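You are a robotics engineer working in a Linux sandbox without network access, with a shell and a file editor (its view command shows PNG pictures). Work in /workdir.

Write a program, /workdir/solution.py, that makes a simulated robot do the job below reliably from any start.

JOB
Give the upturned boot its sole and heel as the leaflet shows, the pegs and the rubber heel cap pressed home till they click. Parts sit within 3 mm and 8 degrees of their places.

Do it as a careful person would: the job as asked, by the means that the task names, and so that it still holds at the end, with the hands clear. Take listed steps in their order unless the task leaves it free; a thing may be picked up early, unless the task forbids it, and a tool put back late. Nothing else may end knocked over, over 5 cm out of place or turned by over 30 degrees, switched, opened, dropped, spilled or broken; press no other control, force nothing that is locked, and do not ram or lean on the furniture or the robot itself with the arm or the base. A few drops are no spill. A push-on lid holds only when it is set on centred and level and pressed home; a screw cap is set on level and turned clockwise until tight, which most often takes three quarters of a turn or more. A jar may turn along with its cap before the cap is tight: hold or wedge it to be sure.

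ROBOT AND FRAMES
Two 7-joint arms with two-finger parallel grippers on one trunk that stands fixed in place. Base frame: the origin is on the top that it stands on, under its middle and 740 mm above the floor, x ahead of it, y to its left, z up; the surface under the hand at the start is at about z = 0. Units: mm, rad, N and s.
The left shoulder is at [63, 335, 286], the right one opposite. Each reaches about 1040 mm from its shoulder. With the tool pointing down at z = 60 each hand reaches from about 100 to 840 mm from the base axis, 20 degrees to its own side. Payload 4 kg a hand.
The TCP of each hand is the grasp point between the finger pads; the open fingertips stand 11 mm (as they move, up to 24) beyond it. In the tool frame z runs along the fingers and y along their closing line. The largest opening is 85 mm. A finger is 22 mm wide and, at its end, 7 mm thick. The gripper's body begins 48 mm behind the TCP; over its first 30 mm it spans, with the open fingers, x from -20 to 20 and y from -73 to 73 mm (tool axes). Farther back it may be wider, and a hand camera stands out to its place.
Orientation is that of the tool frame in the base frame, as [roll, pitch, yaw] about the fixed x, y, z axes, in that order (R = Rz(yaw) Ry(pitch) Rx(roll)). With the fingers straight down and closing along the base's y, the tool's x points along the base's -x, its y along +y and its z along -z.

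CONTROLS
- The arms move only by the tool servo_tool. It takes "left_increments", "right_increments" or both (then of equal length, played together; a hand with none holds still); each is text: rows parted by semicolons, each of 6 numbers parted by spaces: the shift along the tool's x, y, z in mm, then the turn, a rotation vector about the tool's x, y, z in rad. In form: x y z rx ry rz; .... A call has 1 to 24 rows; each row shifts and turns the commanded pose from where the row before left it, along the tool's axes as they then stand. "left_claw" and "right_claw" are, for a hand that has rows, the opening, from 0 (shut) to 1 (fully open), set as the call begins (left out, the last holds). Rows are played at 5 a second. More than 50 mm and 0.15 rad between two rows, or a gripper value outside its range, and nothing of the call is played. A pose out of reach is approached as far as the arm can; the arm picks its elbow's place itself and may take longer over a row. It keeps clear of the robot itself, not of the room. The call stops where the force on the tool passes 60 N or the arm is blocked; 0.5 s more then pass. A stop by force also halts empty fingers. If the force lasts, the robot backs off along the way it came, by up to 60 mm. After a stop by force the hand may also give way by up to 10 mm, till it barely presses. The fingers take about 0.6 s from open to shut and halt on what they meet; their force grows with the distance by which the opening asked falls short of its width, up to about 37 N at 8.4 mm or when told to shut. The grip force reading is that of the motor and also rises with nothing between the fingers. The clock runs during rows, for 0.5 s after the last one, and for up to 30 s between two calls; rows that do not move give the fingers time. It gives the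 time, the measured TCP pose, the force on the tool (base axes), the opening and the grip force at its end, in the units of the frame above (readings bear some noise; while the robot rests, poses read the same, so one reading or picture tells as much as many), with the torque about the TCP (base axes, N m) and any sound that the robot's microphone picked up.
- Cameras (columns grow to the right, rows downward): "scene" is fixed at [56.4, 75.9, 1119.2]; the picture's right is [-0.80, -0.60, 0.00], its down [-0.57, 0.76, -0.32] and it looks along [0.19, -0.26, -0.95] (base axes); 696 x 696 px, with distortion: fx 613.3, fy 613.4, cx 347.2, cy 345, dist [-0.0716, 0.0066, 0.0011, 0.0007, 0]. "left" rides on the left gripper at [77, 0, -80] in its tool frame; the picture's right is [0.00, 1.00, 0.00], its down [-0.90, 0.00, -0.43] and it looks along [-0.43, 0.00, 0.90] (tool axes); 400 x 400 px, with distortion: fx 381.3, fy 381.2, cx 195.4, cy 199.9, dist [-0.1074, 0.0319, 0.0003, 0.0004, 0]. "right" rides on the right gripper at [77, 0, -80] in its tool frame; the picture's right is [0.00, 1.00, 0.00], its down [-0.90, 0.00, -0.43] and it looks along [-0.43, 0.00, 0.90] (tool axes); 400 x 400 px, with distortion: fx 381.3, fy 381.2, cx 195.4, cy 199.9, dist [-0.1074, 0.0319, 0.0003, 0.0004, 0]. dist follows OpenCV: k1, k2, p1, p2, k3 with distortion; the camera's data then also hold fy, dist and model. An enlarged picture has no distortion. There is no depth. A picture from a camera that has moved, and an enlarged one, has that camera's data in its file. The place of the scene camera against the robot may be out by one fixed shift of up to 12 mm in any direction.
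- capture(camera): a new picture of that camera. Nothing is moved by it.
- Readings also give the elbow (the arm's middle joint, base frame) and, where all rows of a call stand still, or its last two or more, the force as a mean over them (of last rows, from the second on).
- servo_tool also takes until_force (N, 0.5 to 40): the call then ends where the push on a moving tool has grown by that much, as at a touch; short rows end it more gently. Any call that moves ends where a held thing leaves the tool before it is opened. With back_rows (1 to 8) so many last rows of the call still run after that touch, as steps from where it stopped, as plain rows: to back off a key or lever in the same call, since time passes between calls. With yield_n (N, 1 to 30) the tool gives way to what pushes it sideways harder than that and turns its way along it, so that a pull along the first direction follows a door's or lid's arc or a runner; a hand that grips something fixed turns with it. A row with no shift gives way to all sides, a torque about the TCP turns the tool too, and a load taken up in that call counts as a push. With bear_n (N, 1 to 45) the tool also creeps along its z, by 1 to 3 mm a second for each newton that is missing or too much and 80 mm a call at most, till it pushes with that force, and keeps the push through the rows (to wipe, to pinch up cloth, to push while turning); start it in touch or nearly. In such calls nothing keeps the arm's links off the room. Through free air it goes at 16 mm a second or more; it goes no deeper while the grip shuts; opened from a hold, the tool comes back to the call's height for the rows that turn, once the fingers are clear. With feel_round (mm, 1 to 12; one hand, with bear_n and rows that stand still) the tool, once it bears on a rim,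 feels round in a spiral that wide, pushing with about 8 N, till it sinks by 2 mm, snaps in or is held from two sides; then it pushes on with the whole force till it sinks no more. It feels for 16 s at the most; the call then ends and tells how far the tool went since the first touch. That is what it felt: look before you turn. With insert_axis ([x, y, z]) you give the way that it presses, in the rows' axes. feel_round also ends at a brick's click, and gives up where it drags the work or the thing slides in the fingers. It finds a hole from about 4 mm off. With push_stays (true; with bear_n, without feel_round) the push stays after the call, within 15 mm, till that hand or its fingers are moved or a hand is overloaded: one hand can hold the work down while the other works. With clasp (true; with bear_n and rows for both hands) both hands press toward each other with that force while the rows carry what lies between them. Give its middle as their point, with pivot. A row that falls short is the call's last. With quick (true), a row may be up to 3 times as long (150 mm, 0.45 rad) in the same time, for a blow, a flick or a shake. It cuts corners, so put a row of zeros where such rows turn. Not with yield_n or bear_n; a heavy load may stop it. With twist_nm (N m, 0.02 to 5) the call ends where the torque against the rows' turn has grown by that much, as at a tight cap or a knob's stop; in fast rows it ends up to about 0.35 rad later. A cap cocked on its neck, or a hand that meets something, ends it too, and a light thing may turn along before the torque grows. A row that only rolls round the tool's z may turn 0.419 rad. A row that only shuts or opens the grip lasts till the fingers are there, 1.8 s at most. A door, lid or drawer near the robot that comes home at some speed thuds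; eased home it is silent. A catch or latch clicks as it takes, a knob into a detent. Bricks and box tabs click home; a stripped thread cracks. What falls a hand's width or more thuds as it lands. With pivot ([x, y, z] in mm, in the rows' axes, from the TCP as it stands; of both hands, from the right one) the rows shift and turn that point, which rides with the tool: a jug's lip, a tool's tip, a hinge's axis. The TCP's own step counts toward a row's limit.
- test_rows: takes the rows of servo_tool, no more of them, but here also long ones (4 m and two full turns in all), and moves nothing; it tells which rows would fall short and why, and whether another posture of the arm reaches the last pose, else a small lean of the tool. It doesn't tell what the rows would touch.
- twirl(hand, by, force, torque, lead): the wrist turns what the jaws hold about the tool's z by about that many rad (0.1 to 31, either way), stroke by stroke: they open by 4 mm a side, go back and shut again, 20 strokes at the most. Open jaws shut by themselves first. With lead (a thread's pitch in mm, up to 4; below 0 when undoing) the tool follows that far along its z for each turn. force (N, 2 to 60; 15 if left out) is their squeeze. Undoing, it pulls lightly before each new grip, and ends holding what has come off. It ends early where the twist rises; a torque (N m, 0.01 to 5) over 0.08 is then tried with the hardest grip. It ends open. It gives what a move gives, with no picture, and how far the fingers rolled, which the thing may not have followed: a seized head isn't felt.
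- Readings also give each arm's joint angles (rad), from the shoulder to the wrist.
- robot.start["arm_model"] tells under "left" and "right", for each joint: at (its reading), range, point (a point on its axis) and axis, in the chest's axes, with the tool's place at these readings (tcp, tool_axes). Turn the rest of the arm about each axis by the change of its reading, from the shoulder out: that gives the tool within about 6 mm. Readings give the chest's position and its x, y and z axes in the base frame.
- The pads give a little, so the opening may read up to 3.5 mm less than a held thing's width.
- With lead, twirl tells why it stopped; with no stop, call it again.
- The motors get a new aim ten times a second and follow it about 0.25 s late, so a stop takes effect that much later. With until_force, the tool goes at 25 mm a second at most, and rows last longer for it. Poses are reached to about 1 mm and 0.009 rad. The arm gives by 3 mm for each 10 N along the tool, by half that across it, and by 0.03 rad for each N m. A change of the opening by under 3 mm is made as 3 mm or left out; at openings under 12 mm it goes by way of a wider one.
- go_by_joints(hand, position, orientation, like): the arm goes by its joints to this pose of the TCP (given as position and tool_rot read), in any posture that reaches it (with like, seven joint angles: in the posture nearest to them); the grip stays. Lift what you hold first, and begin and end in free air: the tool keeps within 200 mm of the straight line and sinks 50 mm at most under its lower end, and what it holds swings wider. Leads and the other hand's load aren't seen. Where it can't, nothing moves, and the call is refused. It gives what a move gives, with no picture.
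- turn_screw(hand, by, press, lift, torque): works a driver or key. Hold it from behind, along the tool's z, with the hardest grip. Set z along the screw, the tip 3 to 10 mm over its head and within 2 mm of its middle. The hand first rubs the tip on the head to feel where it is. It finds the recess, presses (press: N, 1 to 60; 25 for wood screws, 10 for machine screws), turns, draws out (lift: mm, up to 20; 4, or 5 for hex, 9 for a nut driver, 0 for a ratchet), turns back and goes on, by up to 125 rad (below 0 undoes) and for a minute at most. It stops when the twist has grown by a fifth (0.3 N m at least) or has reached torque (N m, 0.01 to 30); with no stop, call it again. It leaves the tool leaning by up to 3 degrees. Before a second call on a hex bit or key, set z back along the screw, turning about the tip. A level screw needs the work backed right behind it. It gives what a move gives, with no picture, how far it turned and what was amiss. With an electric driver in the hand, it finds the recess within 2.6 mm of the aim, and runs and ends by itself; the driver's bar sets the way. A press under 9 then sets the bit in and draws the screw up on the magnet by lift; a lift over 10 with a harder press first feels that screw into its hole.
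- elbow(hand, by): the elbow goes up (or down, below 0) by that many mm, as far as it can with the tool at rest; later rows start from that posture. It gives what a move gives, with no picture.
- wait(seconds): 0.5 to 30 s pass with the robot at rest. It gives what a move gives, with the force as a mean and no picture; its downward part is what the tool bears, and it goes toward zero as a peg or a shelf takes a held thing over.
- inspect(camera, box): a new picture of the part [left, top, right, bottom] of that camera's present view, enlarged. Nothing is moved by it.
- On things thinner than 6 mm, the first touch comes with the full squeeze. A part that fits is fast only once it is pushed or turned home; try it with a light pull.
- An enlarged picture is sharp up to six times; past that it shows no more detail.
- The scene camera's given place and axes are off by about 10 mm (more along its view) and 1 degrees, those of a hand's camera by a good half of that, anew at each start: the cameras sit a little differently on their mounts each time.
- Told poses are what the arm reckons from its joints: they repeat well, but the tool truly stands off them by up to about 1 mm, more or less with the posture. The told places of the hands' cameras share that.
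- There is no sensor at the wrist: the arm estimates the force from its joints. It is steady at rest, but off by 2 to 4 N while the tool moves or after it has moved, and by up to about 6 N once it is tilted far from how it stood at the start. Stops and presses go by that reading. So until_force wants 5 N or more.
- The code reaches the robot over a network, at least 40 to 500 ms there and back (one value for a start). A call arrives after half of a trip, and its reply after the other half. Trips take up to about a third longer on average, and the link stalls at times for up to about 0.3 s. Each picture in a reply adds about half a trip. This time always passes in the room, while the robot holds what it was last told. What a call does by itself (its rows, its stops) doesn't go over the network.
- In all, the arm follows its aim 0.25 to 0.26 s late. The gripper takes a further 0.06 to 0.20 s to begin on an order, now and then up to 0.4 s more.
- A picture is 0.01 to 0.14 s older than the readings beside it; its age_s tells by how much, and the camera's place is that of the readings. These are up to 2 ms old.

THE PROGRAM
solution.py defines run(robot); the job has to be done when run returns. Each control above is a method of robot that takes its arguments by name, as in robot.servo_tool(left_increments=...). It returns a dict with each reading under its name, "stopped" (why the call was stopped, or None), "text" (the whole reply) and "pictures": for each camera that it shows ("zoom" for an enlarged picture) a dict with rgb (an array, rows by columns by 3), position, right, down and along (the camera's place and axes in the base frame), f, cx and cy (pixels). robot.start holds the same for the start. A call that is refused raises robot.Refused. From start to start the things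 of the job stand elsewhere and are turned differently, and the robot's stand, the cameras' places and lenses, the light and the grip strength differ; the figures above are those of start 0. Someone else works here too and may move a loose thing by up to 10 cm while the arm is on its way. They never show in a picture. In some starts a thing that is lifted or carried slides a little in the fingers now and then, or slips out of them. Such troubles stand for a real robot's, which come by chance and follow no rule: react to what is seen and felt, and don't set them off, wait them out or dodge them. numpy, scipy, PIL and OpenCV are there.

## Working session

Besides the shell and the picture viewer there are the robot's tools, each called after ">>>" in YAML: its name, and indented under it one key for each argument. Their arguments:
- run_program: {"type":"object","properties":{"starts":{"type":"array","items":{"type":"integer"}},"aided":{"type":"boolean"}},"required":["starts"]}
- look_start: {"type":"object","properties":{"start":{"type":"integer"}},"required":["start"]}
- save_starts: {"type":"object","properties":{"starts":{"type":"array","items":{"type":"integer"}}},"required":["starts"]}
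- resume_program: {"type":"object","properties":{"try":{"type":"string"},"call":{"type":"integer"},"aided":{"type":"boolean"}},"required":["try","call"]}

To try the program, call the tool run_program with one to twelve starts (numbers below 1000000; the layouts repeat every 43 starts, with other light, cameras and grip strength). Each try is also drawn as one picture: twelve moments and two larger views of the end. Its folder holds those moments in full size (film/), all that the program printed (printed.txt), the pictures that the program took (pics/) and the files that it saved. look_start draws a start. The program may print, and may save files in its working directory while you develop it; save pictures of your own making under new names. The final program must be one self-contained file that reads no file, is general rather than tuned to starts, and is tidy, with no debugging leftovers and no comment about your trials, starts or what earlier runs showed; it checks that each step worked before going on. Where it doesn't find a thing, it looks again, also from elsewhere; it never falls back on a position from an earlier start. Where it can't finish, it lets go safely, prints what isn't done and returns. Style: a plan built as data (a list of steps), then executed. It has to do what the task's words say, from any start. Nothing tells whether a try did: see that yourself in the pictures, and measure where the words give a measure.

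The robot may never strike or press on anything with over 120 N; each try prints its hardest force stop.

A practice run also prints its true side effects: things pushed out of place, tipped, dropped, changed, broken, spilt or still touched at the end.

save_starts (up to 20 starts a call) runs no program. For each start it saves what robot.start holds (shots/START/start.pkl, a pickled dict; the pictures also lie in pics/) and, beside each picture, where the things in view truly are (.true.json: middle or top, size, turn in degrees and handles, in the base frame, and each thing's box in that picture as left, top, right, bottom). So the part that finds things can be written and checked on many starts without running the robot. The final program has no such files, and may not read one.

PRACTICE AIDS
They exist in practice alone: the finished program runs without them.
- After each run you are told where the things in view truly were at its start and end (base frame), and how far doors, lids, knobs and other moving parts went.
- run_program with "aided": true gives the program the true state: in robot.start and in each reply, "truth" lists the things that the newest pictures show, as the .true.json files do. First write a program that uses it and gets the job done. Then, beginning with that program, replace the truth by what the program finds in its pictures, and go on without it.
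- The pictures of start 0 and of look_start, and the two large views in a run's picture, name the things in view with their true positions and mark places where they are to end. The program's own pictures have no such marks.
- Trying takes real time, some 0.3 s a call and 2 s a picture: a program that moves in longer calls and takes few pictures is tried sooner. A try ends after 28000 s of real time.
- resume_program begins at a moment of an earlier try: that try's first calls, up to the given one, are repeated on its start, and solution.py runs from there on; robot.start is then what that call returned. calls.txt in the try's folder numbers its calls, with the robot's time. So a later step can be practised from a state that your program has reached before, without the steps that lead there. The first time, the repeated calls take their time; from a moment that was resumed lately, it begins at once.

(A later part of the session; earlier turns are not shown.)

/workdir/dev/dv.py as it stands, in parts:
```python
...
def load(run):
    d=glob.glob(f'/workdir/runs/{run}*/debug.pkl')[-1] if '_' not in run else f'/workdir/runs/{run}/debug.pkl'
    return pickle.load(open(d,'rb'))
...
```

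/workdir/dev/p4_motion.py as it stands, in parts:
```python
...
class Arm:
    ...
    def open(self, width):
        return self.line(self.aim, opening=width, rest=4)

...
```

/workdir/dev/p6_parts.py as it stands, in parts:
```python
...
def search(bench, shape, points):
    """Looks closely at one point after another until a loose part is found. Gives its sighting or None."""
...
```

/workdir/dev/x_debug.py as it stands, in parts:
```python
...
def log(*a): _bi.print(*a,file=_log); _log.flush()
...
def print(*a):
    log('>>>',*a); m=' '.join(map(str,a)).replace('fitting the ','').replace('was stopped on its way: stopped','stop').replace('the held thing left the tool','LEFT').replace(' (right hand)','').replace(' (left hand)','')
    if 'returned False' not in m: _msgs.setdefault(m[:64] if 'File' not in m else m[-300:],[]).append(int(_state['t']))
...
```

View /workdir/runs/128_start240/pics/000_scene.png

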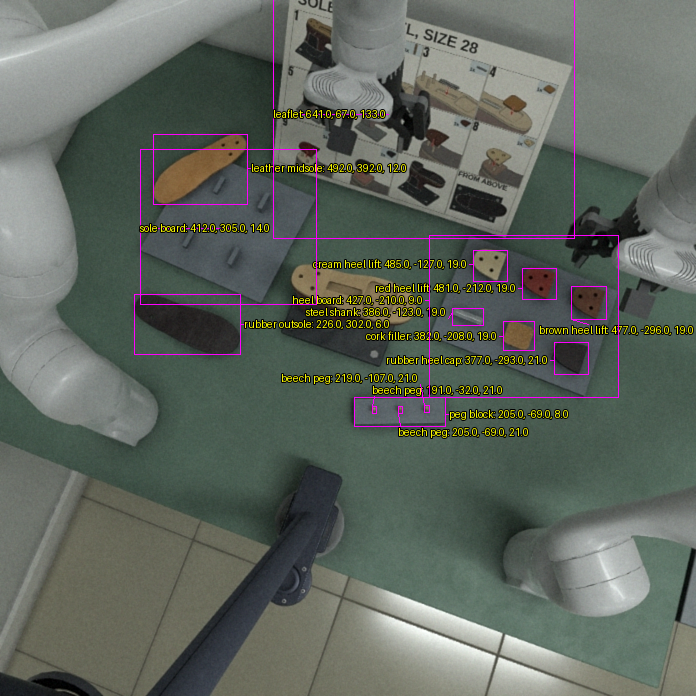

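>>> run_program:
  starts: [240,308,247,249]

```text
start 240: the program ran to its end; ended at 648 s after 334 calls; force stops 0; side effects: none; picture: runs/129_start240/film.png
truly, at the start (base frame, mm): leather midsole middle [492.0, 392.0, 12.0], turned 146.0 degrees; rubber outsole middle [226.0, 302.0, 6.0], turned -94.0 degrees; brown heel lift middle [477.0, -296.0, 19.0], turned -93.0 degrees; cream heel lift middle [485.0, -127.0, 19.0], turned -93.0 degrees; red heel lift middle [481.0, -212.0, 19.0], turned -93.0 degrees; steel shank middle [386.0, -123.0, 19.0], turned -93.0 degrees; cork filler middle [382.0, -208.0, 19.0], turned -93.0 degrees; beech peg middle [191.0, -32.0, 21.0], turned -70.0 degrees; beech peg middle [205.0, -69.0, 21.0], turned -70.0 degrees; beech peg middle [219.0, -107.0, 21.0], turned -70.0 degrees; rubber heel cap middle [377.0, -293.0, 21.0], turned -93.0 degrees; leaflet middle [641.0, 67.0, 133.0], turned -90.0 degrees; heel board middle [427.0, -210.0, 9.0], turned -93.0 degrees; sole board middle [412.0, 305.0, 14.0], turned -95.0 degrees; peg block middle [205.0, -69.0, 8.0], turned -70.0 degrees
truly, at the end (base frame, mm): leather midsole middle [318.0, 46.0, 150.0], turned -90.0 degrees; rubber outsole middle [318.0, 47.0, 154.0], turned -90.0 degrees; brown heel lift middle [317.0, 116.0, 154.0], turned -90.0 degrees; cream heel lift middle [317.0, 115.0, 159.0], turned -90.0 degrees; red heel lift middle [317.0, 115.0, 163.0], turned -90.0 degrees; beech peg middle [329.0, 104.0, 152.0], turned -105.0 degrees; rubber heel cap middle [317.0, 113.0, 170.0], turned -90.0 degrees; peg block middle [205.0, -69.0, 8.0], turned -70.0 degrees; heel board middle [427.0, -210.0, 9.0], turned -93.0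 degrees; leaflet middle [641.0, 67.0, 133.0], turned -90.0 degrees; sole board middle [412.0, 305.0, 14.0], turned -95.0 degrees
cork filler: settle True @362 | rubber outsole: it yields, and has to be taken by its middle @437 | The sole and the heel are fitted. @647

start 308: the program ran to its end; ended at 655 s after 335 calls; force stops 0; side effects: none; picture: runs/129_start308/film.png
truly, at the start (base frame, mm): leather midsole middle [187.0, 153.0, 9.0], turned -152.0 degrees; rubber outsole middle [-169.0, 74.0, 11.0], turned -152.0 degrees; brown heel lift middle [460.0, -108.0, 19.0], turned -42.0 degrees; cream heel lift middle [333.0, 4.0, 19.0], turned -42.0 degrees; red heel lift middle [397.0, -52.0, 19.0], turned -42.0 degrees; steel shank middle [268.0, -71.0, 19.0], turned -42.0 degrees; cork filler middle [332.0, -127.0, 19.0], turned -42.0 degrees; beech peg middle [72.0, -124.0, 21.0], turned -33.0 degrees; beech peg middle [106.0, -145.0, 21.0], turned -33.0 degrees; beech peg middle [139.0, -167.0, 21.0], turned -33.0 degrees; rubber heel cap middle [395.0, -184.0, 21.0], turned -42.0 degrees; leaflet middle [354.0, 272.0, 133.0], turned -45.0 degrees; heel board middle [362.0, -94.0, 9.0], turned -42.0 degrees; peg block middle [106.0, -145.0, 8.0], turned -33.0 degrees
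truly, at the end (base frame, mm): leather midsole middle [121.0, 46.0, 150.0], turned -45.0 degrees; rubber outsole middle [121.0, 46.0, 154.0], turned -45.0 degrees; brown heel lift middle [73.0, 93.0, 154.0], turned -45.0 degrees; cream heel lift middle [72.0, 92.0, 159.0], turned -45.0 degrees; red heel lift middle [73.0, 92.0, 163.0], turned -45.0 degrees; beech peg middle [72.0, 77.0, 152.0], turned -131.0 degrees; beech peg middle [88.0, 94.0, 152.0], turned 30.0 degrees; beech peg middle [64.0, 101.0, 152.0], turned -49.0 degrees; rubber heel cap middle [73.0, 92.0, 170.0], turned -45.0 degrees; leaflet middle [354.0, 273.0, 133.0], turned -45.0 degrees; peg block middle [106.0, -145.0, 8.0], turned -33.0 degrees; heel board middle [362.0, -94.0, 9.0], turned -42.0 degrees; sole board middle [-122.0, 215.0, 14.0], turned -34.0 degrees
peg 1: probe [-1.4  0. ] @150 | rubber outsole: it yields, and has to be taken by its middle @424 | refused @444x3 | rubber outsole: the left hand did not get where it was sent @451 | The sole and the heel are fitted. @654

start 247: the program ran to its end; ended at 632 s after 332 calls; force stops 0; side effects: none; picture: runs/129_start247/film.png
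truly, at the start (base frame, mm): leather midsole middle [326.0, 346.0, 15.0], turned 26.0 degrees; rubber outsole middle [138.0, 64.0, 6.0], turned -112.0 degrees; brown heel lift middle [399.0, -366.0, 19.0], turned -87.0 degrees; cream heel lift middle [390.0, -197.0, 19.0], turned -87.0 degrees; red heel lift middle [394.0, -282.0, 19.0], turned -87.0 degrees; steel shank middle [290.0, -204.0, 19.0], turned -87.0 degrees; cork filler middle [295.0, -289.0, 19.0], turned -87.0 degrees; beech peg middle [58.0, -130.0, 21.0], turned -59.0 degrees; beech peg middle [78.0, -164.0, 21.0], turned -59.0 degrees; beech peg middle [99.0, -198.0, 21.0], turned -59.0 degrees; rubber heel cap middle [300.0, -373.0, 21.0], turned -87.0 degrees; leaflet middle [573.0, -38.0, 133.0], turned -90.0 degrees; heel board middle [340.0, -286.0, 9.0], turned -87.0 degrees
truly, at the end (base frame, mm): leather midsole middle [267.0, -3.0, 150.0], turned -90.0 degrees; rubber outsole middle [267.0, -3.0, 154.0], turned -90.0 degrees; brown heel lift middle [267.0, 65.0, 154.0], turned -90.0 degrees; cream heel lift middle [267.0, 65.0, 159.0], turned -90.0 degrees; red heel lift middle [267.0, 64.0, 163.0], turned -90.0 degrees; beech peg middle [279.0, 54.0, 152.0], turned -90.0 degrees; beech peg middle [267.0, 76.0, 152.0], turned -135.0 degrees; rubber heel cap middle [267.0, 63.0, 170.0], turned -90.0 degrees; peg block middle [78.0, -164.0, 8.0], turned -59.0 degrees; leaflet middle [573.0, -38.0, 133.0], turned -90.0 degrees; heel board middle [340.0, -286.0, 9.0], turned -87.0 degrees; sole board middle [317.0, 311.0, 14.0], turned -92.0 degrees
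leather midsole: probe [-1.4  0. ] @386 | rubber outsole: it yields, and has to be taken by its middle @420 | The sole and the heel are fitted. @631

start 249: the program ran to its end; ended at 667 s after 364 calls; force stops 0; side effects: none; picture: runs/129_start249/film.png
truly, at the start (base frame, mm): leather midsole middle [416.0, 461.0, 13.0], turned 104.0 degrees; rubber outsole middle [203.0, 446.0, 14.0], turned -157.0 degrees; brown heel lift middle [479.0, -247.0, 19.0], turned -93.0 degrees; cream heel lift middle [487.0, -77.0, 19.0], turned -93.0 degrees; red heel lift middle [483.0, -163.0, 19.0], turned -93.0 degrees; steel shank middle [387.0, -74.0, 19.0], turned -93.0 degrees; cork filler middle [384.0, -159.0, 19.0], turned -93.0 degrees; beech peg middle [162.0, -7.0, 21.0], turned -71.0 degrees; beech peg middle [174.0, -45.0, 21.0], turned -71.0 degrees; beech peg middle [187.0, -82.0, 21.0], turned -71.0 degrees; rubber heel cap middle [380.0, -244.0, 21.0], turned -93.0 degrees; leaflet middle [595.0, 206.0, 133.0], turned -89.0 degrees; heel board middle [429.0, -161.0, 9.0], turned -93.0 degrees; peg block middle [174.0, -45.0, 8.0], turned -71.0 degrees
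truly, at the end (base frame, mm): leather midsole middle [318.0, 147.0, 150.0], turned -90.0 degrees; rubber outsole middle [318.0, 146.0, 154.0], turned -90.0 degrees; brown heel lift middle [317.0, 215.0, 154.0], turned -90.0 degrees; cream heel lift middle [317.0, 215.0, 159.0], turned -90.0 degrees; red heel lift middle [317.0, 214.0, 163.0], turned -90.0 degrees; beech peg middle [329.0, 204.0, 152.0], turned -90.0 degrees; rubber heel cap middle [317.0, 213.0, 170.0], turned -90.0 degrees; peg block middle [174.0, -45.0, 8.0], turned -71.0 degrees; leaflet middle [595.0, 206.0, 133.0], turned -89.0 degrees; heel board middle [429.0, -161.0, 9.0], turned -93.0 degrees; sole board middle [307.0, 435.0, 14.0], turned -112.0 degrees
rubber outsole: it yields, and has to be taken by its middle @371 | rubber outsole: the left hand stop in row 4: LEFT; the commanded @391 | rubber outsole: the left hand stop in row 6: LEFT; the commanded @410 | rubber outsole: set_down @439 | The sole and the heel are fitted. @666
```

>>> save_starts:
  starts: [1000,1001,1002,1003,1004,1005,1006,1007,1008,1009,1010,1011,1012,1013,1014,1015,1016,1017,1018,1019]

```text
shots/1000: start.pkl, pics/000_scene.true.json, pics/000_right.true.json, pics/000_left.true.json
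shots/1001: start.pkl, pics/000_scene.true.json, pics/000_right.true.json, pics/000_left.true.json
shots/1002: start.pkl, pics/000_scene.true.json, pics/000_right.true.json, pics/000_left.true.json
shots/1003: start.pkl, pics/000_scene.true.json, pics/000_right.true.json, pics/000_left.true.json
shots/1004: start.pkl, pics/000_scene.true.json, pics/000_right.true.json, pics/000_left.true.json
shots/1005: start.pkl, pics/000_scene.true.json, pics/000_right.true.json, pics/000_left.true.json
shots/1006: start.pkl, pics/000_scene.true.json, pics/000_right.true.json, pics/000_left.true.json
shots/1007: start.pkl, pics/000_scene.true.json, pics/000_right.true.json, pics/000_left.true.json
shots/1008: start.pkl, pics/000_scene.true.json, pics/000_right.true.json, pics/000_left.true.json
shots/1009: start.pkl, pics/000_scene.true.json, pics/000_right.true.json, pics/000_left.true.json
shots/1010: start.pkl, pics/000_scene.true.json, pics/000_right.true.json, pics/000_left.true.json
shots/1011: start.pkl, pics/000_scene.true.json, pics/000_right.true.json, pics/000_left.true.json
shots/1012: start.pkl, pics/000_scene.true.json, pics/000_right.true.json, pics/000_left.true.json
shots/1013: start.pkl, pics/000_scene.true.json, pics/000_right.true.json, pics/000_left.true.json
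shots/1014: start.pkl, pics/000_scene.true.json, pics/000_right.true.json, pics/000_left.true.json
shots/1015: start.pkl, pics/000_scene.true.json, pics/000_right.true.json, pics/000_left.true.json
shots/1016: start.pkl, pics/000_scene.true.json, pics/000_right.true.json, pics/000_left.true.json
shots/1017: start.pkl, pics/000_scene.true.json, pics/000_right.true.json, pics/000_left.true.json
shots/1018: start.pkl, pics/000_scene.true.json, pics/000_right.true.json, pics/000_left.true.json
shots/1019: start.pkl, pics/000_scene.true.json, pics/000_right.true.json, pics/000_left.true.json
```

```bash
cd /workdir; cat > /tmp/cam.py <<'E'
import numpy as np, cv2, glob, os, re, pickle, sys
from PIL import Image
L=lambda v:np.linalg.norm(v,axis=-1)
def shades(rgb):
    logs = np.log(np.maximum(rgb, 0) + 4)
    return np.stack([logs[..., 0] - logs[..., 1], logs[..., 2] - logs[..., 1], logs[..., 1]], axis=-1)
def stats(f):
    raw=np.float32(Image.open(f).convert('RGB'))
    s=shades(cv2.GaussianBlur(raw,(0,0),1.0)); h=s[::4,::4,:2].reshape(-1,2)
    bins=np.arange(-0.9,0.6,0.02)
    c=cv2.GaussianBlur(np.histogram2d(*h.T,[bins]*2)[0],(0,0),1)
    common=bins[np.argwhere(c>0.1*c.max())]+0.01
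    w=c[c>0.1*c.max()]*np.exp(np.minimum(-common.sum(1),0.4)/0.1)
    t=common[np.argmax(w)]
    for _ in range(4): t=h[L(h-t)<0.06].mean(0)
    m=L(s[...,:2]-t)<0.06
    g=raw[...,1]
    noise=np.median(np.abs(g-cv2.GaussianBlur(g,(0,0),1.5))[m])*1.48
    b=cv2.GaussianBlur(g,(0,0),0.7); b2=cv2.GaussianBlur(g,(0,0),2.5)
    gm=lambda x:np.hypot(*np.gradient(x))
    sharp=np.percentile(gm(b),99.7)/np.percentile(gm(b2),99.7)
    return [*t,np.median(g[m]),noise,sharp,m.mean(),(raw.max(-1)>250).mean()]
if __name__=='__main__':
    S=pickle.load(open('/tmp/cam.pkl','rb')) if os.path.exists('/tmp/cam.pkl') else {}
    for d in sorted(glob.glob('runs/*_start*'))+sorted(glob.glob('shots/*')):
        s=int(re.search(r'(\d+)$',d)[1]) if re.search(r'(start|shots/)(\d+)$',d) else None
        for cam in ('left','right'):
            f=f'{d}/pics/000_{cam}.png'
            if s is not None and (s,cam) not in S and os.path.exists(f) and (d.startswith('shots') or os.path.exists(f'{d}/pics/000_scene.png')): S[s,cam]=stats(f)+[f]
    pickle.dump(S,open('/tmp/cam.pkl','wb'))
    K=[k for k in S if S[k][5]>0.1]; A=np.array([S[k][:7] for k in K]); print(len(S),len(K))
    for i,n in enumerate('r b light noise sharp share sat'.split()):
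        o=np.argsort(A[:,i])
        print(n,np.percentile(A[:,i],[5,50,95]).round(2),'low',[(K[j][0],K[j][1][0],round(float(A[j,i]),2)) for j in o[:5]],'high',[(K[j][0],K[j][1][0],round(float(A[j,i]),2)) for j in o[-5:]])
E
python3 /tmp/cam.py
```

```text
400 395
r [-0.27 -0.2  -0.14] low [(19, 'r', -0.33), (226, 'l', -0.32), (180, 'r', -0.31), (14, 'r', -0.3), (160, 'l', -0.3)] high [(17, 'l', -0.12), (199, 'l', -0.11), (308, 'l', -0.03), (24, 'l', -0.03), (240, 'l', 0.1)]
b [-0.17 -0.11 -0.05] low [(240, 'l', -0.3), (38, 'r', -0.23), (308, 'l', -0.2), (38, 'l', -0.2), (234, 'r', -0.19)] high [(14, 'r', -0.03), (16, 'r', -0.02), (16, 'l', -0.01), (164, 'l', -0.01), (18, 'r', -0.01)]
light [ 76.  95. 126.] low [(177, 'l', 61.0), (142, 'l', 67.0), (31, 'r', 69.0), (131, 'l', 70.0), (236, 'l', 71.0)] high [(136, 'r', 134.0), (203, 'r', 136.0), (248, 'r', 137.0), (247, 'r', 137.0), (139, 'r', 140.0)]
noise [0.69 1.16 2.18] low [(240, 'r', 0.63), (50, 'l', 0.64), (20, 'r', 0.66), (232, 'l', 0.66), (1009, 'l', 0.66)] high [(232, 'r', 2.3), (213, 'r', 2.32), (37, 'r', 2.32), (119, 'r', 2.32), (30, 'l', 2.33)]
sharp [1.91 2.35 2.91] low [(200, 'r', 1.74), (144, 'r', 1.77), (219, 'r', 1.78), (11, 'r', 1.79), (188, 'r', 1.79)] high [(153, 'l', 3.06), (226, 'l', 3.07), (16, 'l', 3.09), (31, 'l', 3.15), (1, 'r', 3.59)]
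share [0.22 0.38 0.56] low [(140, 'l', 0.1), (1005, 'l', 0.11), (241, 'l', 0.11), (175, 'l', 0.12), (177, 'l', 0.13)] high [(215, 'r', 0.59), (202, 'r', 0.59), (159, 'r', 0.59), (169, 'r', 0.6), (24, 'l', 0.81)]
sat [0. 0. 0.] low [(210, 'r', 0.0), (216, 'r', 0.0), (216, 'l', 0.0), (215, 'r', 0.0), (215, 'l', 0.0)] high [(291, 'l', 0.0), (184, 'l', 0.0), (1, 'l', 0.01), (1, 'r', 0.01), (308, 'l', 0.03)]
```

>>> save_starts:
  starts: [1020,1021,1022,1023,1024,1025,1026,1027,1028,1029,1030,1031,1032,1033,1034,1035,1036,1037,1038,1039]

```text
shots/1020: start.pkl, pics/000_scene.true.json, pics/000_right.true.json, pics/000_left.true.json
shots/1021: start.pkl, pics/000_scene.true.json, pics/000_right.true.json, pics/000_left.true.json
shots/1022: start.pkl, pics/000_scene.true.json, pics/000_right.true.json, pics/000_left.true.json
shots/1023: start.pkl, pics/000_scene.true.json, pics/000_right.true.json, pics/000_left.true.json
shots/1024: start.pkl, pics/000_scene.true.json, pics/000_right.true.json, pics/000_left.true.json
shots/1025: start.pkl, pics/000_scene.true.json, pics/000_right.true.json, pics/000_left.true.json
shots/1026: start.pkl, pics/000_scene.true.json, pics/000_right.true.json, pics/000_left.true.json
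shots/1027: start.pkl, pics/000_scene.true.json, pics/000_right.true.json, pics/000_left.true.json
shots/1028: start.pkl, pics/000_scene.true.json, pics/000_right.true.json, pics/000_left.true.json
shots/1029: start.pkl, pics/000_scene.true.json, pics/000_right.true.json, pics/000_left.true.json
shots/1030: start.pkl, pics/000_scene.true.json, pics/000_right.true.json, pics/000_left.true.json
shots/1031: start.pkl, pics/000_scene.true.json, pics/000_right.true.json, pics/000_left.true.json
shots/1032: start.pkl, pics/000_scene.true.json, pics/000_right.true.json, pics/000_left.true.json
shots/1033: start.pkl, pics/000_scene.true.json, pics/000_right.true.json, pics/000_left.true.json
shots/1034: start.pkl, pics/000_scene.true.json, pics/000_right.true.json, pics/000_left.true.json
shots/1035: start.pkl, pics/000_scene.true.json, pics/000_right.true.json, pics/000_left.true.json
shots/1036: start.pkl, pics/000_scene.true.json, pics/000_right.true.json, pics/000_left.true.json
shots/1037: start.pkl, pics/000_scene.true.json, pics/000_right.true.json, pics/000_left.true.json
shots/1038: start.pkl, pics/000_scene.true.json, pics/000_right.true.json, pics/000_left.true.json
shots/1039: start.pkl, pics/000_scene.true.json, pics/000_right.true.json, pics/000_left.true.json
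```

>>> save_starts:
  starts: [1040,1041,1042,1043,1044,1045,1046,1047,1048,1049,1050,1051,1052,1053,1054,1055,1056,1057,1058,1059]

```text
shots/1040: start.pkl, pics/000_scene.true.json, pics/000_right.true.json, pics/000_left.true.json
shots/1041: start.pkl, pics/000_scene.true.json, pics/000_right.true.json, pics/000_left.true.json
shots/1042: start.pkl, pics/000_scene.true.json, pics/000_right.true.json, pics/000_left.true.json
shots/1043: start.pkl, pics/000_scene.true.json, pics/000_right.true.json, pics/000_left.true.json
shots/1044: start.pkl, pics/000_scene.true.json, pics/000_right.true.json, pics/000_left.true.json
shots/1045: start.pkl, pics/000_scene.true.json, pics/000_right.true.json, pics/000_left.true.json
shots/1046: start.pkl, pics/000_scene.true.json, pics/000_right.true.json, pics/000_left.true.json
shots/1047: start.pkl, pics/000_scene.true.json, pics/000_right.true.json, pics/000_left.true.json
shots/1048: start.pkl, pics/000_scene.true.json, pics/000_right.true.json, pics/000_left.true.json
shots/1049: start.pkl, pics/000_scene.true.json, pics/000_right.true.json, pics/000_left.true.json
shots/1050: start.pkl, pics/000_scene.true.json, pics/000_right.true.json, pics/000_left.true.json
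shots/1051: start.pkl, pics/000_scene.true.json, pics/000_right.true.json, pics/000_left.true.json
shots/1052: start.pkl, pics/000_scene.true.json, pics/000_right.true.json, pics/000_left.true.json
shots/1053: start.pkl, pics/000_scene.true.json, pics/000_right.true.json, pics/000_left.true.json
shots/1054: start.pkl, pics/000_scene.true.json, pics/000_right.true.json, pics/000_left.true.json
shots/1055: start.pkl, pics/000_scene.true.json, pics/000_right.true.json, pics/000_left.true.json
shots/1056: start.pkl, pics/000_scene.true.json, pics/000_right.true.json, pics/000_left.true.json
shots/1057: start.pkl, pics/000_scene.true.json, pics/000_right.true.json, pics/000_left.true.json
shots/1058: start.pkl, pics/000_scene.true.json, pics/000_right.true.json, pics/000_left.true.json
shots/1059: start.pkl, pics/000_scene.true.json, pics/000_right.true.json, pics/000_left.true.json
```

>>> save_starts:
  starts: [1060,1061,1062,1063,1064,1065,1066,1067,1068,1069,1070,1071,1072,1073,1074,1075,1076,1077,1078,1079]

```text
shots/1060: start.pkl, pics/000_scene.true.json, pics/000_right.true.json, pics/000_left.true.json
shots/1061: start.pkl, pics/000_scene.true.json, pics/000_right.true.json, pics/000_left.true.json
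shots/1062: start.pkl, pics/000_scene.true.json, pics/000_right.true.json, pics/000_left.true.json
shots/1063: start.pkl, pics/000_scene.true.json, pics/000_right.true.json, pics/000_left.true.json
shots/1064: start.pkl, pics/000_scene.true.json, pics/000_right.true.json, pics/000_left.true.json
shots/1065: start.pkl, pics/000_scene.true.json, pics/000_right.true.json, pics/000_left.true.json
shots/1066: start.pkl, pics/000_scene.true.json, pics/000_right.true.json, pics/000_left.true.json
shots/1067: start.pkl, pics/000_scene.true.json, pics/000_right.true.json, pics/000_left.true.json
shots/1068: start.pkl, pics/000_scene.true.json, pics/000_right.true.json, pics/000_left.true.json
shots/1069: start.pkl, pics/000_scene.true.json, pics/000_right.true.json, pics/000_left.true.json
shots/1070: start.pkl, pics/000_scene.true.json, pics/000_right.true.json, pics/000_left.true.json
shots/1071: start.pkl, pics/000_scene.true.json, pics/000_right.true.json, pics/000_left.true.json
shots/1072: start.pkl, pics/000_scene.true.json, pics/000_right.true.json, pics/000_left.true.json
shots/1073: start.pkl, pics/000_scene.true.json, pics/000_right.true.json, pics/000_left.true.json
shots/1074: start.pkl, pics/000_scene.true.json, pics/000_right.true.json, pics/000_left.true.json
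shots/1075: start.pkl, pics/000_scene.true.json, pics/000_right.true.json, pics/000_left.true.json
shots/1076: start.pkl, pics/000_scene.true.json, pics/000_right.true.json, pics/000_left.true.json
shots/1077: start.pkl, pics/000_scene.true.json, pics/000_right.true.json, pics/000_left.true.json
shots/1078: start.pkl, pics/000_scene.true.json, pics/000_right.true.json, pics/000_left.true.json
shots/1079: start.pkl, pics/000_scene.true.json, pics/000_right.true.json, pics/000_left.true.json
```

>>> save_starts:
  starts: [1080,1081,1082,1083,1084,1085,1086,1087,1088,1089,1090,1091,1092,1093,1094,1095,1096,1097,1098,1099]

```text
shots/1080: start.pkl, pics/000_scene.true.json, pics/000_right.true.json, pics/000_left.true.json
shots/1081: start.pkl, pics/000_scene.true.json, pics/000_right.true.json, pics/000_left.true.json
shots/1082: start.pkl, pics/000_scene.true.json, pics/000_right.true.json, pics/000_left.true.json
shots/1083: start.pkl, pics/000_scene.true.json, pics/000_right.true.json, pics/000_left.true.json
shots/1084: start.pkl, pics/000_scene.true.json, pics/000_right.true.json, pics/000_left.true.json
shots/1085: start.pkl, pics/000_scene.true.json, pics/000_right.true.json, pics/000_left.true.json
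shots/1086: start.pkl, pics/000_scene.true.json, pics/000_right.true.json, pics/000_left.true.json
shots/1087: start.pkl, pics/000_scene.true.json, pics/000_right.true.json, pics/000_left.true.json
shots/1088: start.pkl, pics/000_scene.true.json, pics/000_right.true.json, pics/000_left.true.json
shots/1089: start.pkl, pics/000_scene.true.json, pics/000_right.true.json, pics/000_left.true.json
shots/1090: start.pkl, pics/000_scene.true.json, pics/000_right.true.json, pics/000_left.true.json
shots/1091: start.pkl, pics/000_scene.true.json, pics/000_right.true.json, pics/000_left.true.json
shots/1092: start.pkl, pics/000_scene.true.json, pics/000_right.true.json, pics/000_left.true.json
shots/1093: start.pkl, pics/000_scene.true.json, pics/000_right.true.json, pics/000_left.true.json
shots/1094: start.pkl, pics/000_scene.true.json, pics/000_right.true.json, pics/000_left.true.json
shots/1095: start.pkl, pics/000_scene.true.json, pics/000_right.true.json, pics/000_left.true.json
shots/1096: start.pkl, pics/000_scene.true.json, pics/000_right.true.json, pics/000_left.true.json
shots/1097: start.pkl, pics/000_scene.true.json, pics/000_right.true.json, pics/000_left.true.json
shots/1098: start.pkl, pics/000_scene.true.json, pics/000_right.true.json, pics/000_left.true.json
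shots/1099: start.pkl, pics/000_scene.true.json, pics/000_right.true.json, pics/000_left.true.json
```

>>> save_starts:
  starts: [1100,1101,1102,1103,1104,1105,1106,1107,1108,1109,1110,1111,1112,1113,1114,1115,1116,1117,1118,1119]

```text
shots/1100: start.pkl, pics/000_scene.true.json, pics/000_right.true.json, pics/000_left.true.json
shots/1101: start.pkl, pics/000_scene.true.json, pics/000_right.true.json, pics/000_left.true.json
shots/1102: start.pkl, pics/000_scene.true.json, pics/000_right.true.json, pics/000_left.true.json
shots/1103: start.pkl, pics/000_scene.true.json, pics/000_right.true.json, pics/000_left.true.json
shots/1104: start.pkl, pics/000_scene.true.json, pics/000_right.true.json, pics/000_left.true.json
shots/1105: start.pkl, pics/000_scene.true.json, pics/000_right.true.json, pics/000_left.true.json
shots/1106: start.pkl, pics/000_scene.true.json, pics/000_right.true.json, pics/000_left.true.json
shots/1107: start.pkl, pics/000_scene.true.json, pics/000_right.true.json, pics/000_left.true.json
shots/1108: start.pkl, pics/000_scene.true.json, pics/000_right.true.json, pics/000_left.true.json
shots/1109: start.pkl, pics/000_scene.true.json, pics/000_right.true.json, pics/000_left.true.json
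shots/1110: start.pkl, pics/000_scene.true.json, pics/000_right.true.json, pics/000_left.true.json
shots/1111: start.pkl, pics/000_scene.true.json, pics/000_right.true.json, pics/000_left.true.json
shots/1112: start.pkl, pics/000_scene.true.json, pics/000_right.true.json, pics/000_left.true.json
shots/1113: start.pkl, pics/000_scene.true.json, pics/000_right.true.json, pics/000_left.true.json
shots/1114: start.pkl, pics/000_scene.true.json, pics/000_right.true.json, pics/000_left.true.json
shots/1115: start.pkl, pics/000_scene.true.json, pics/000_right.true.json, pics/000_left.true.json
shots/1116: start.pkl, pics/000_scene.true.json, pics/000_right.true.json, pics/000_left.true.json
shots/1117: start.pkl, pics/000_scene.true.json, pics/000_right.true.json, pics/000_left.true.json
shots/1118: start.pkl, pics/000_scene.true.json, pics/000_right.true.json, pics/000_left.true.json
shots/1119: start.pkl, pics/000_scene.true.json, pics/000_right.true.json, pics/000_left.true.json
```

```bash
cd /workdir; python3 /tmp/cam.py
```

```text
600 592
r [-0.27 -0.2  -0.14] low [(19, 'r', -0.33), (226, 'l', -0.32), (180, 'r', -0.31), (14, 'r', -0.3), (1113, 'l', -0.3)] high [(1028, 'r', -0.1), (308, 'l', -0.03), (24, 'l', -0.03), (1056, 'l', -0.02), (240, 'l', 0.1)]
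b [-0.17 -0.12 -0.05] low [(240, 'l', -0.3), (38, 'r', -0.23), (308, 'l', -0.2), (38, 'l', -0.2), (234, 'r', -0.19)] high [(1092, 'r', -0.02), (16, 'l', -0.01), (164, 'l', -0.01), (18, 'r', -0.01), (1056, 'l', -0.0)]
light [ 75.  95. 126.] low [(1048, 'l', 53.0), (177, 'l', 61.0), (142, 'l', 67.0), (31, 'r', 69.0), (131, 'l', 70.0)] high [(1094, 'r', 136.0), (203, 'r', 136.0), (248, 'r', 137.0), (247, 'r', 137.0), (139, 'r', 140.0)]
noise [0.68 1.15 2.14] low [(240, 'r', 0.63), (50, 'l', 0.64), (1077, 'r', 0.65), (20, 'r', 0.66), (232, 'l', 0.66)] high [(213, 'r', 2.32), (37, 'r', 2.32), (119, 'r', 2.32), (30, 'l', 2.33), (1056, 'l', 2.4)]
sharp [1.93 2.34 2.87] low [(200, 'r', 1.74), (144, 'r', 1.77), (219, 'r', 1.78), (11, 'r', 1.79), (188, 'r', 1.79)] high [(153, 'l', 3.06), (226, 'l', 3.07), (16, 'l', 3.09), (31, 'l', 3.15), (1, 'r', 3.59)]
share [0.22 0.38 0.56] low [(140, 'l', 0.1), (1021, 'l', 0.1), (1005, 'l', 0.11), (241, 'l', 0.11), (175, 'l', 0.12)] high [(1032, 'r', 0.59), (1037, 'r', 0.6), (169, 'r', 0.6), (24, 'l', 0.81), (1056, 'l', 0.81)]
sat [0. 0. 0.] low [(1020, 'l', 0.0), (44, 'r', 0.0), (45, 'l', 0.0), (45, 'r', 0.0), (46, 'l', 0.0)] high [(291, 'l', 0.0), (184, 'l', 0.0), (1, 'l', 0.01), (1, 'r', 0.01), (308, 'l', 0.03)]
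```

```bash
cd /workdir; cat > /tmp/hue4.py <<'E'
import numpy as np, cv2, pickle
data=pickle.load(open('/tmp/hues.pkl','rb'))
L=lambda v:np.linalg.norm(v,axis=-1)
R=[]
for key,(fs,hs) in data.items():
    h=np.vstack(hs[:2]); bins=np.arange(-0.9,0.6,0.02)
    c=cv2.GaussianBlur(np.histogram2d(*h.T,[bins]*2)[0],(0,0),1)
    common=bins[np.argwhere(c>0.1*c.max())]+0.01
    cc=c[c>0.1*c.max()]; w=cc*np.exp(np.minimum(-common.sum(1),0.4)/0.1)
    t=common[np.argmax(w)]
    far=L(common-t)>0.1
    R.append((round(cc[np.argmax(w)]/c.max(),2),round((w*far).max()/w.max(),2),key))
print(sorted(R)[:6]); print(sorted(R,key=lambda r:-r[1])[:6])
E
python3 /tmp/hue4.py
```

```text
[(np.float64(0.39), np.float64(0.2), (24, 'left')), (np.float64(0.5), np.float64(0.12), (177, 'left')), (np.float64(0.53), np.float64(0.14), (175, 'left')), (np.float64(0.54), np.float64(0.14), (140, 'left')), (np.float64(0.56), np.float64(0.11), (153, 'left')), (np.float64(0.61), np.float64(0.11), (239, 'left'))]
[(np.float64(0.39), np.float64(0.2), (24, 'left')), (np.float64(0.54), np.float64(0.14), (140, 'left')), (np.float64(0.53), np.float64(0.14), (175, 'left')), (np.float64(1.0), np.float64(0.12), (7, 'left')), (np.float64(0.5), np.float64(0.12), (177, 'left')), (np.float64(0.65), np.float64(0.12), (183, 'left'))]
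```

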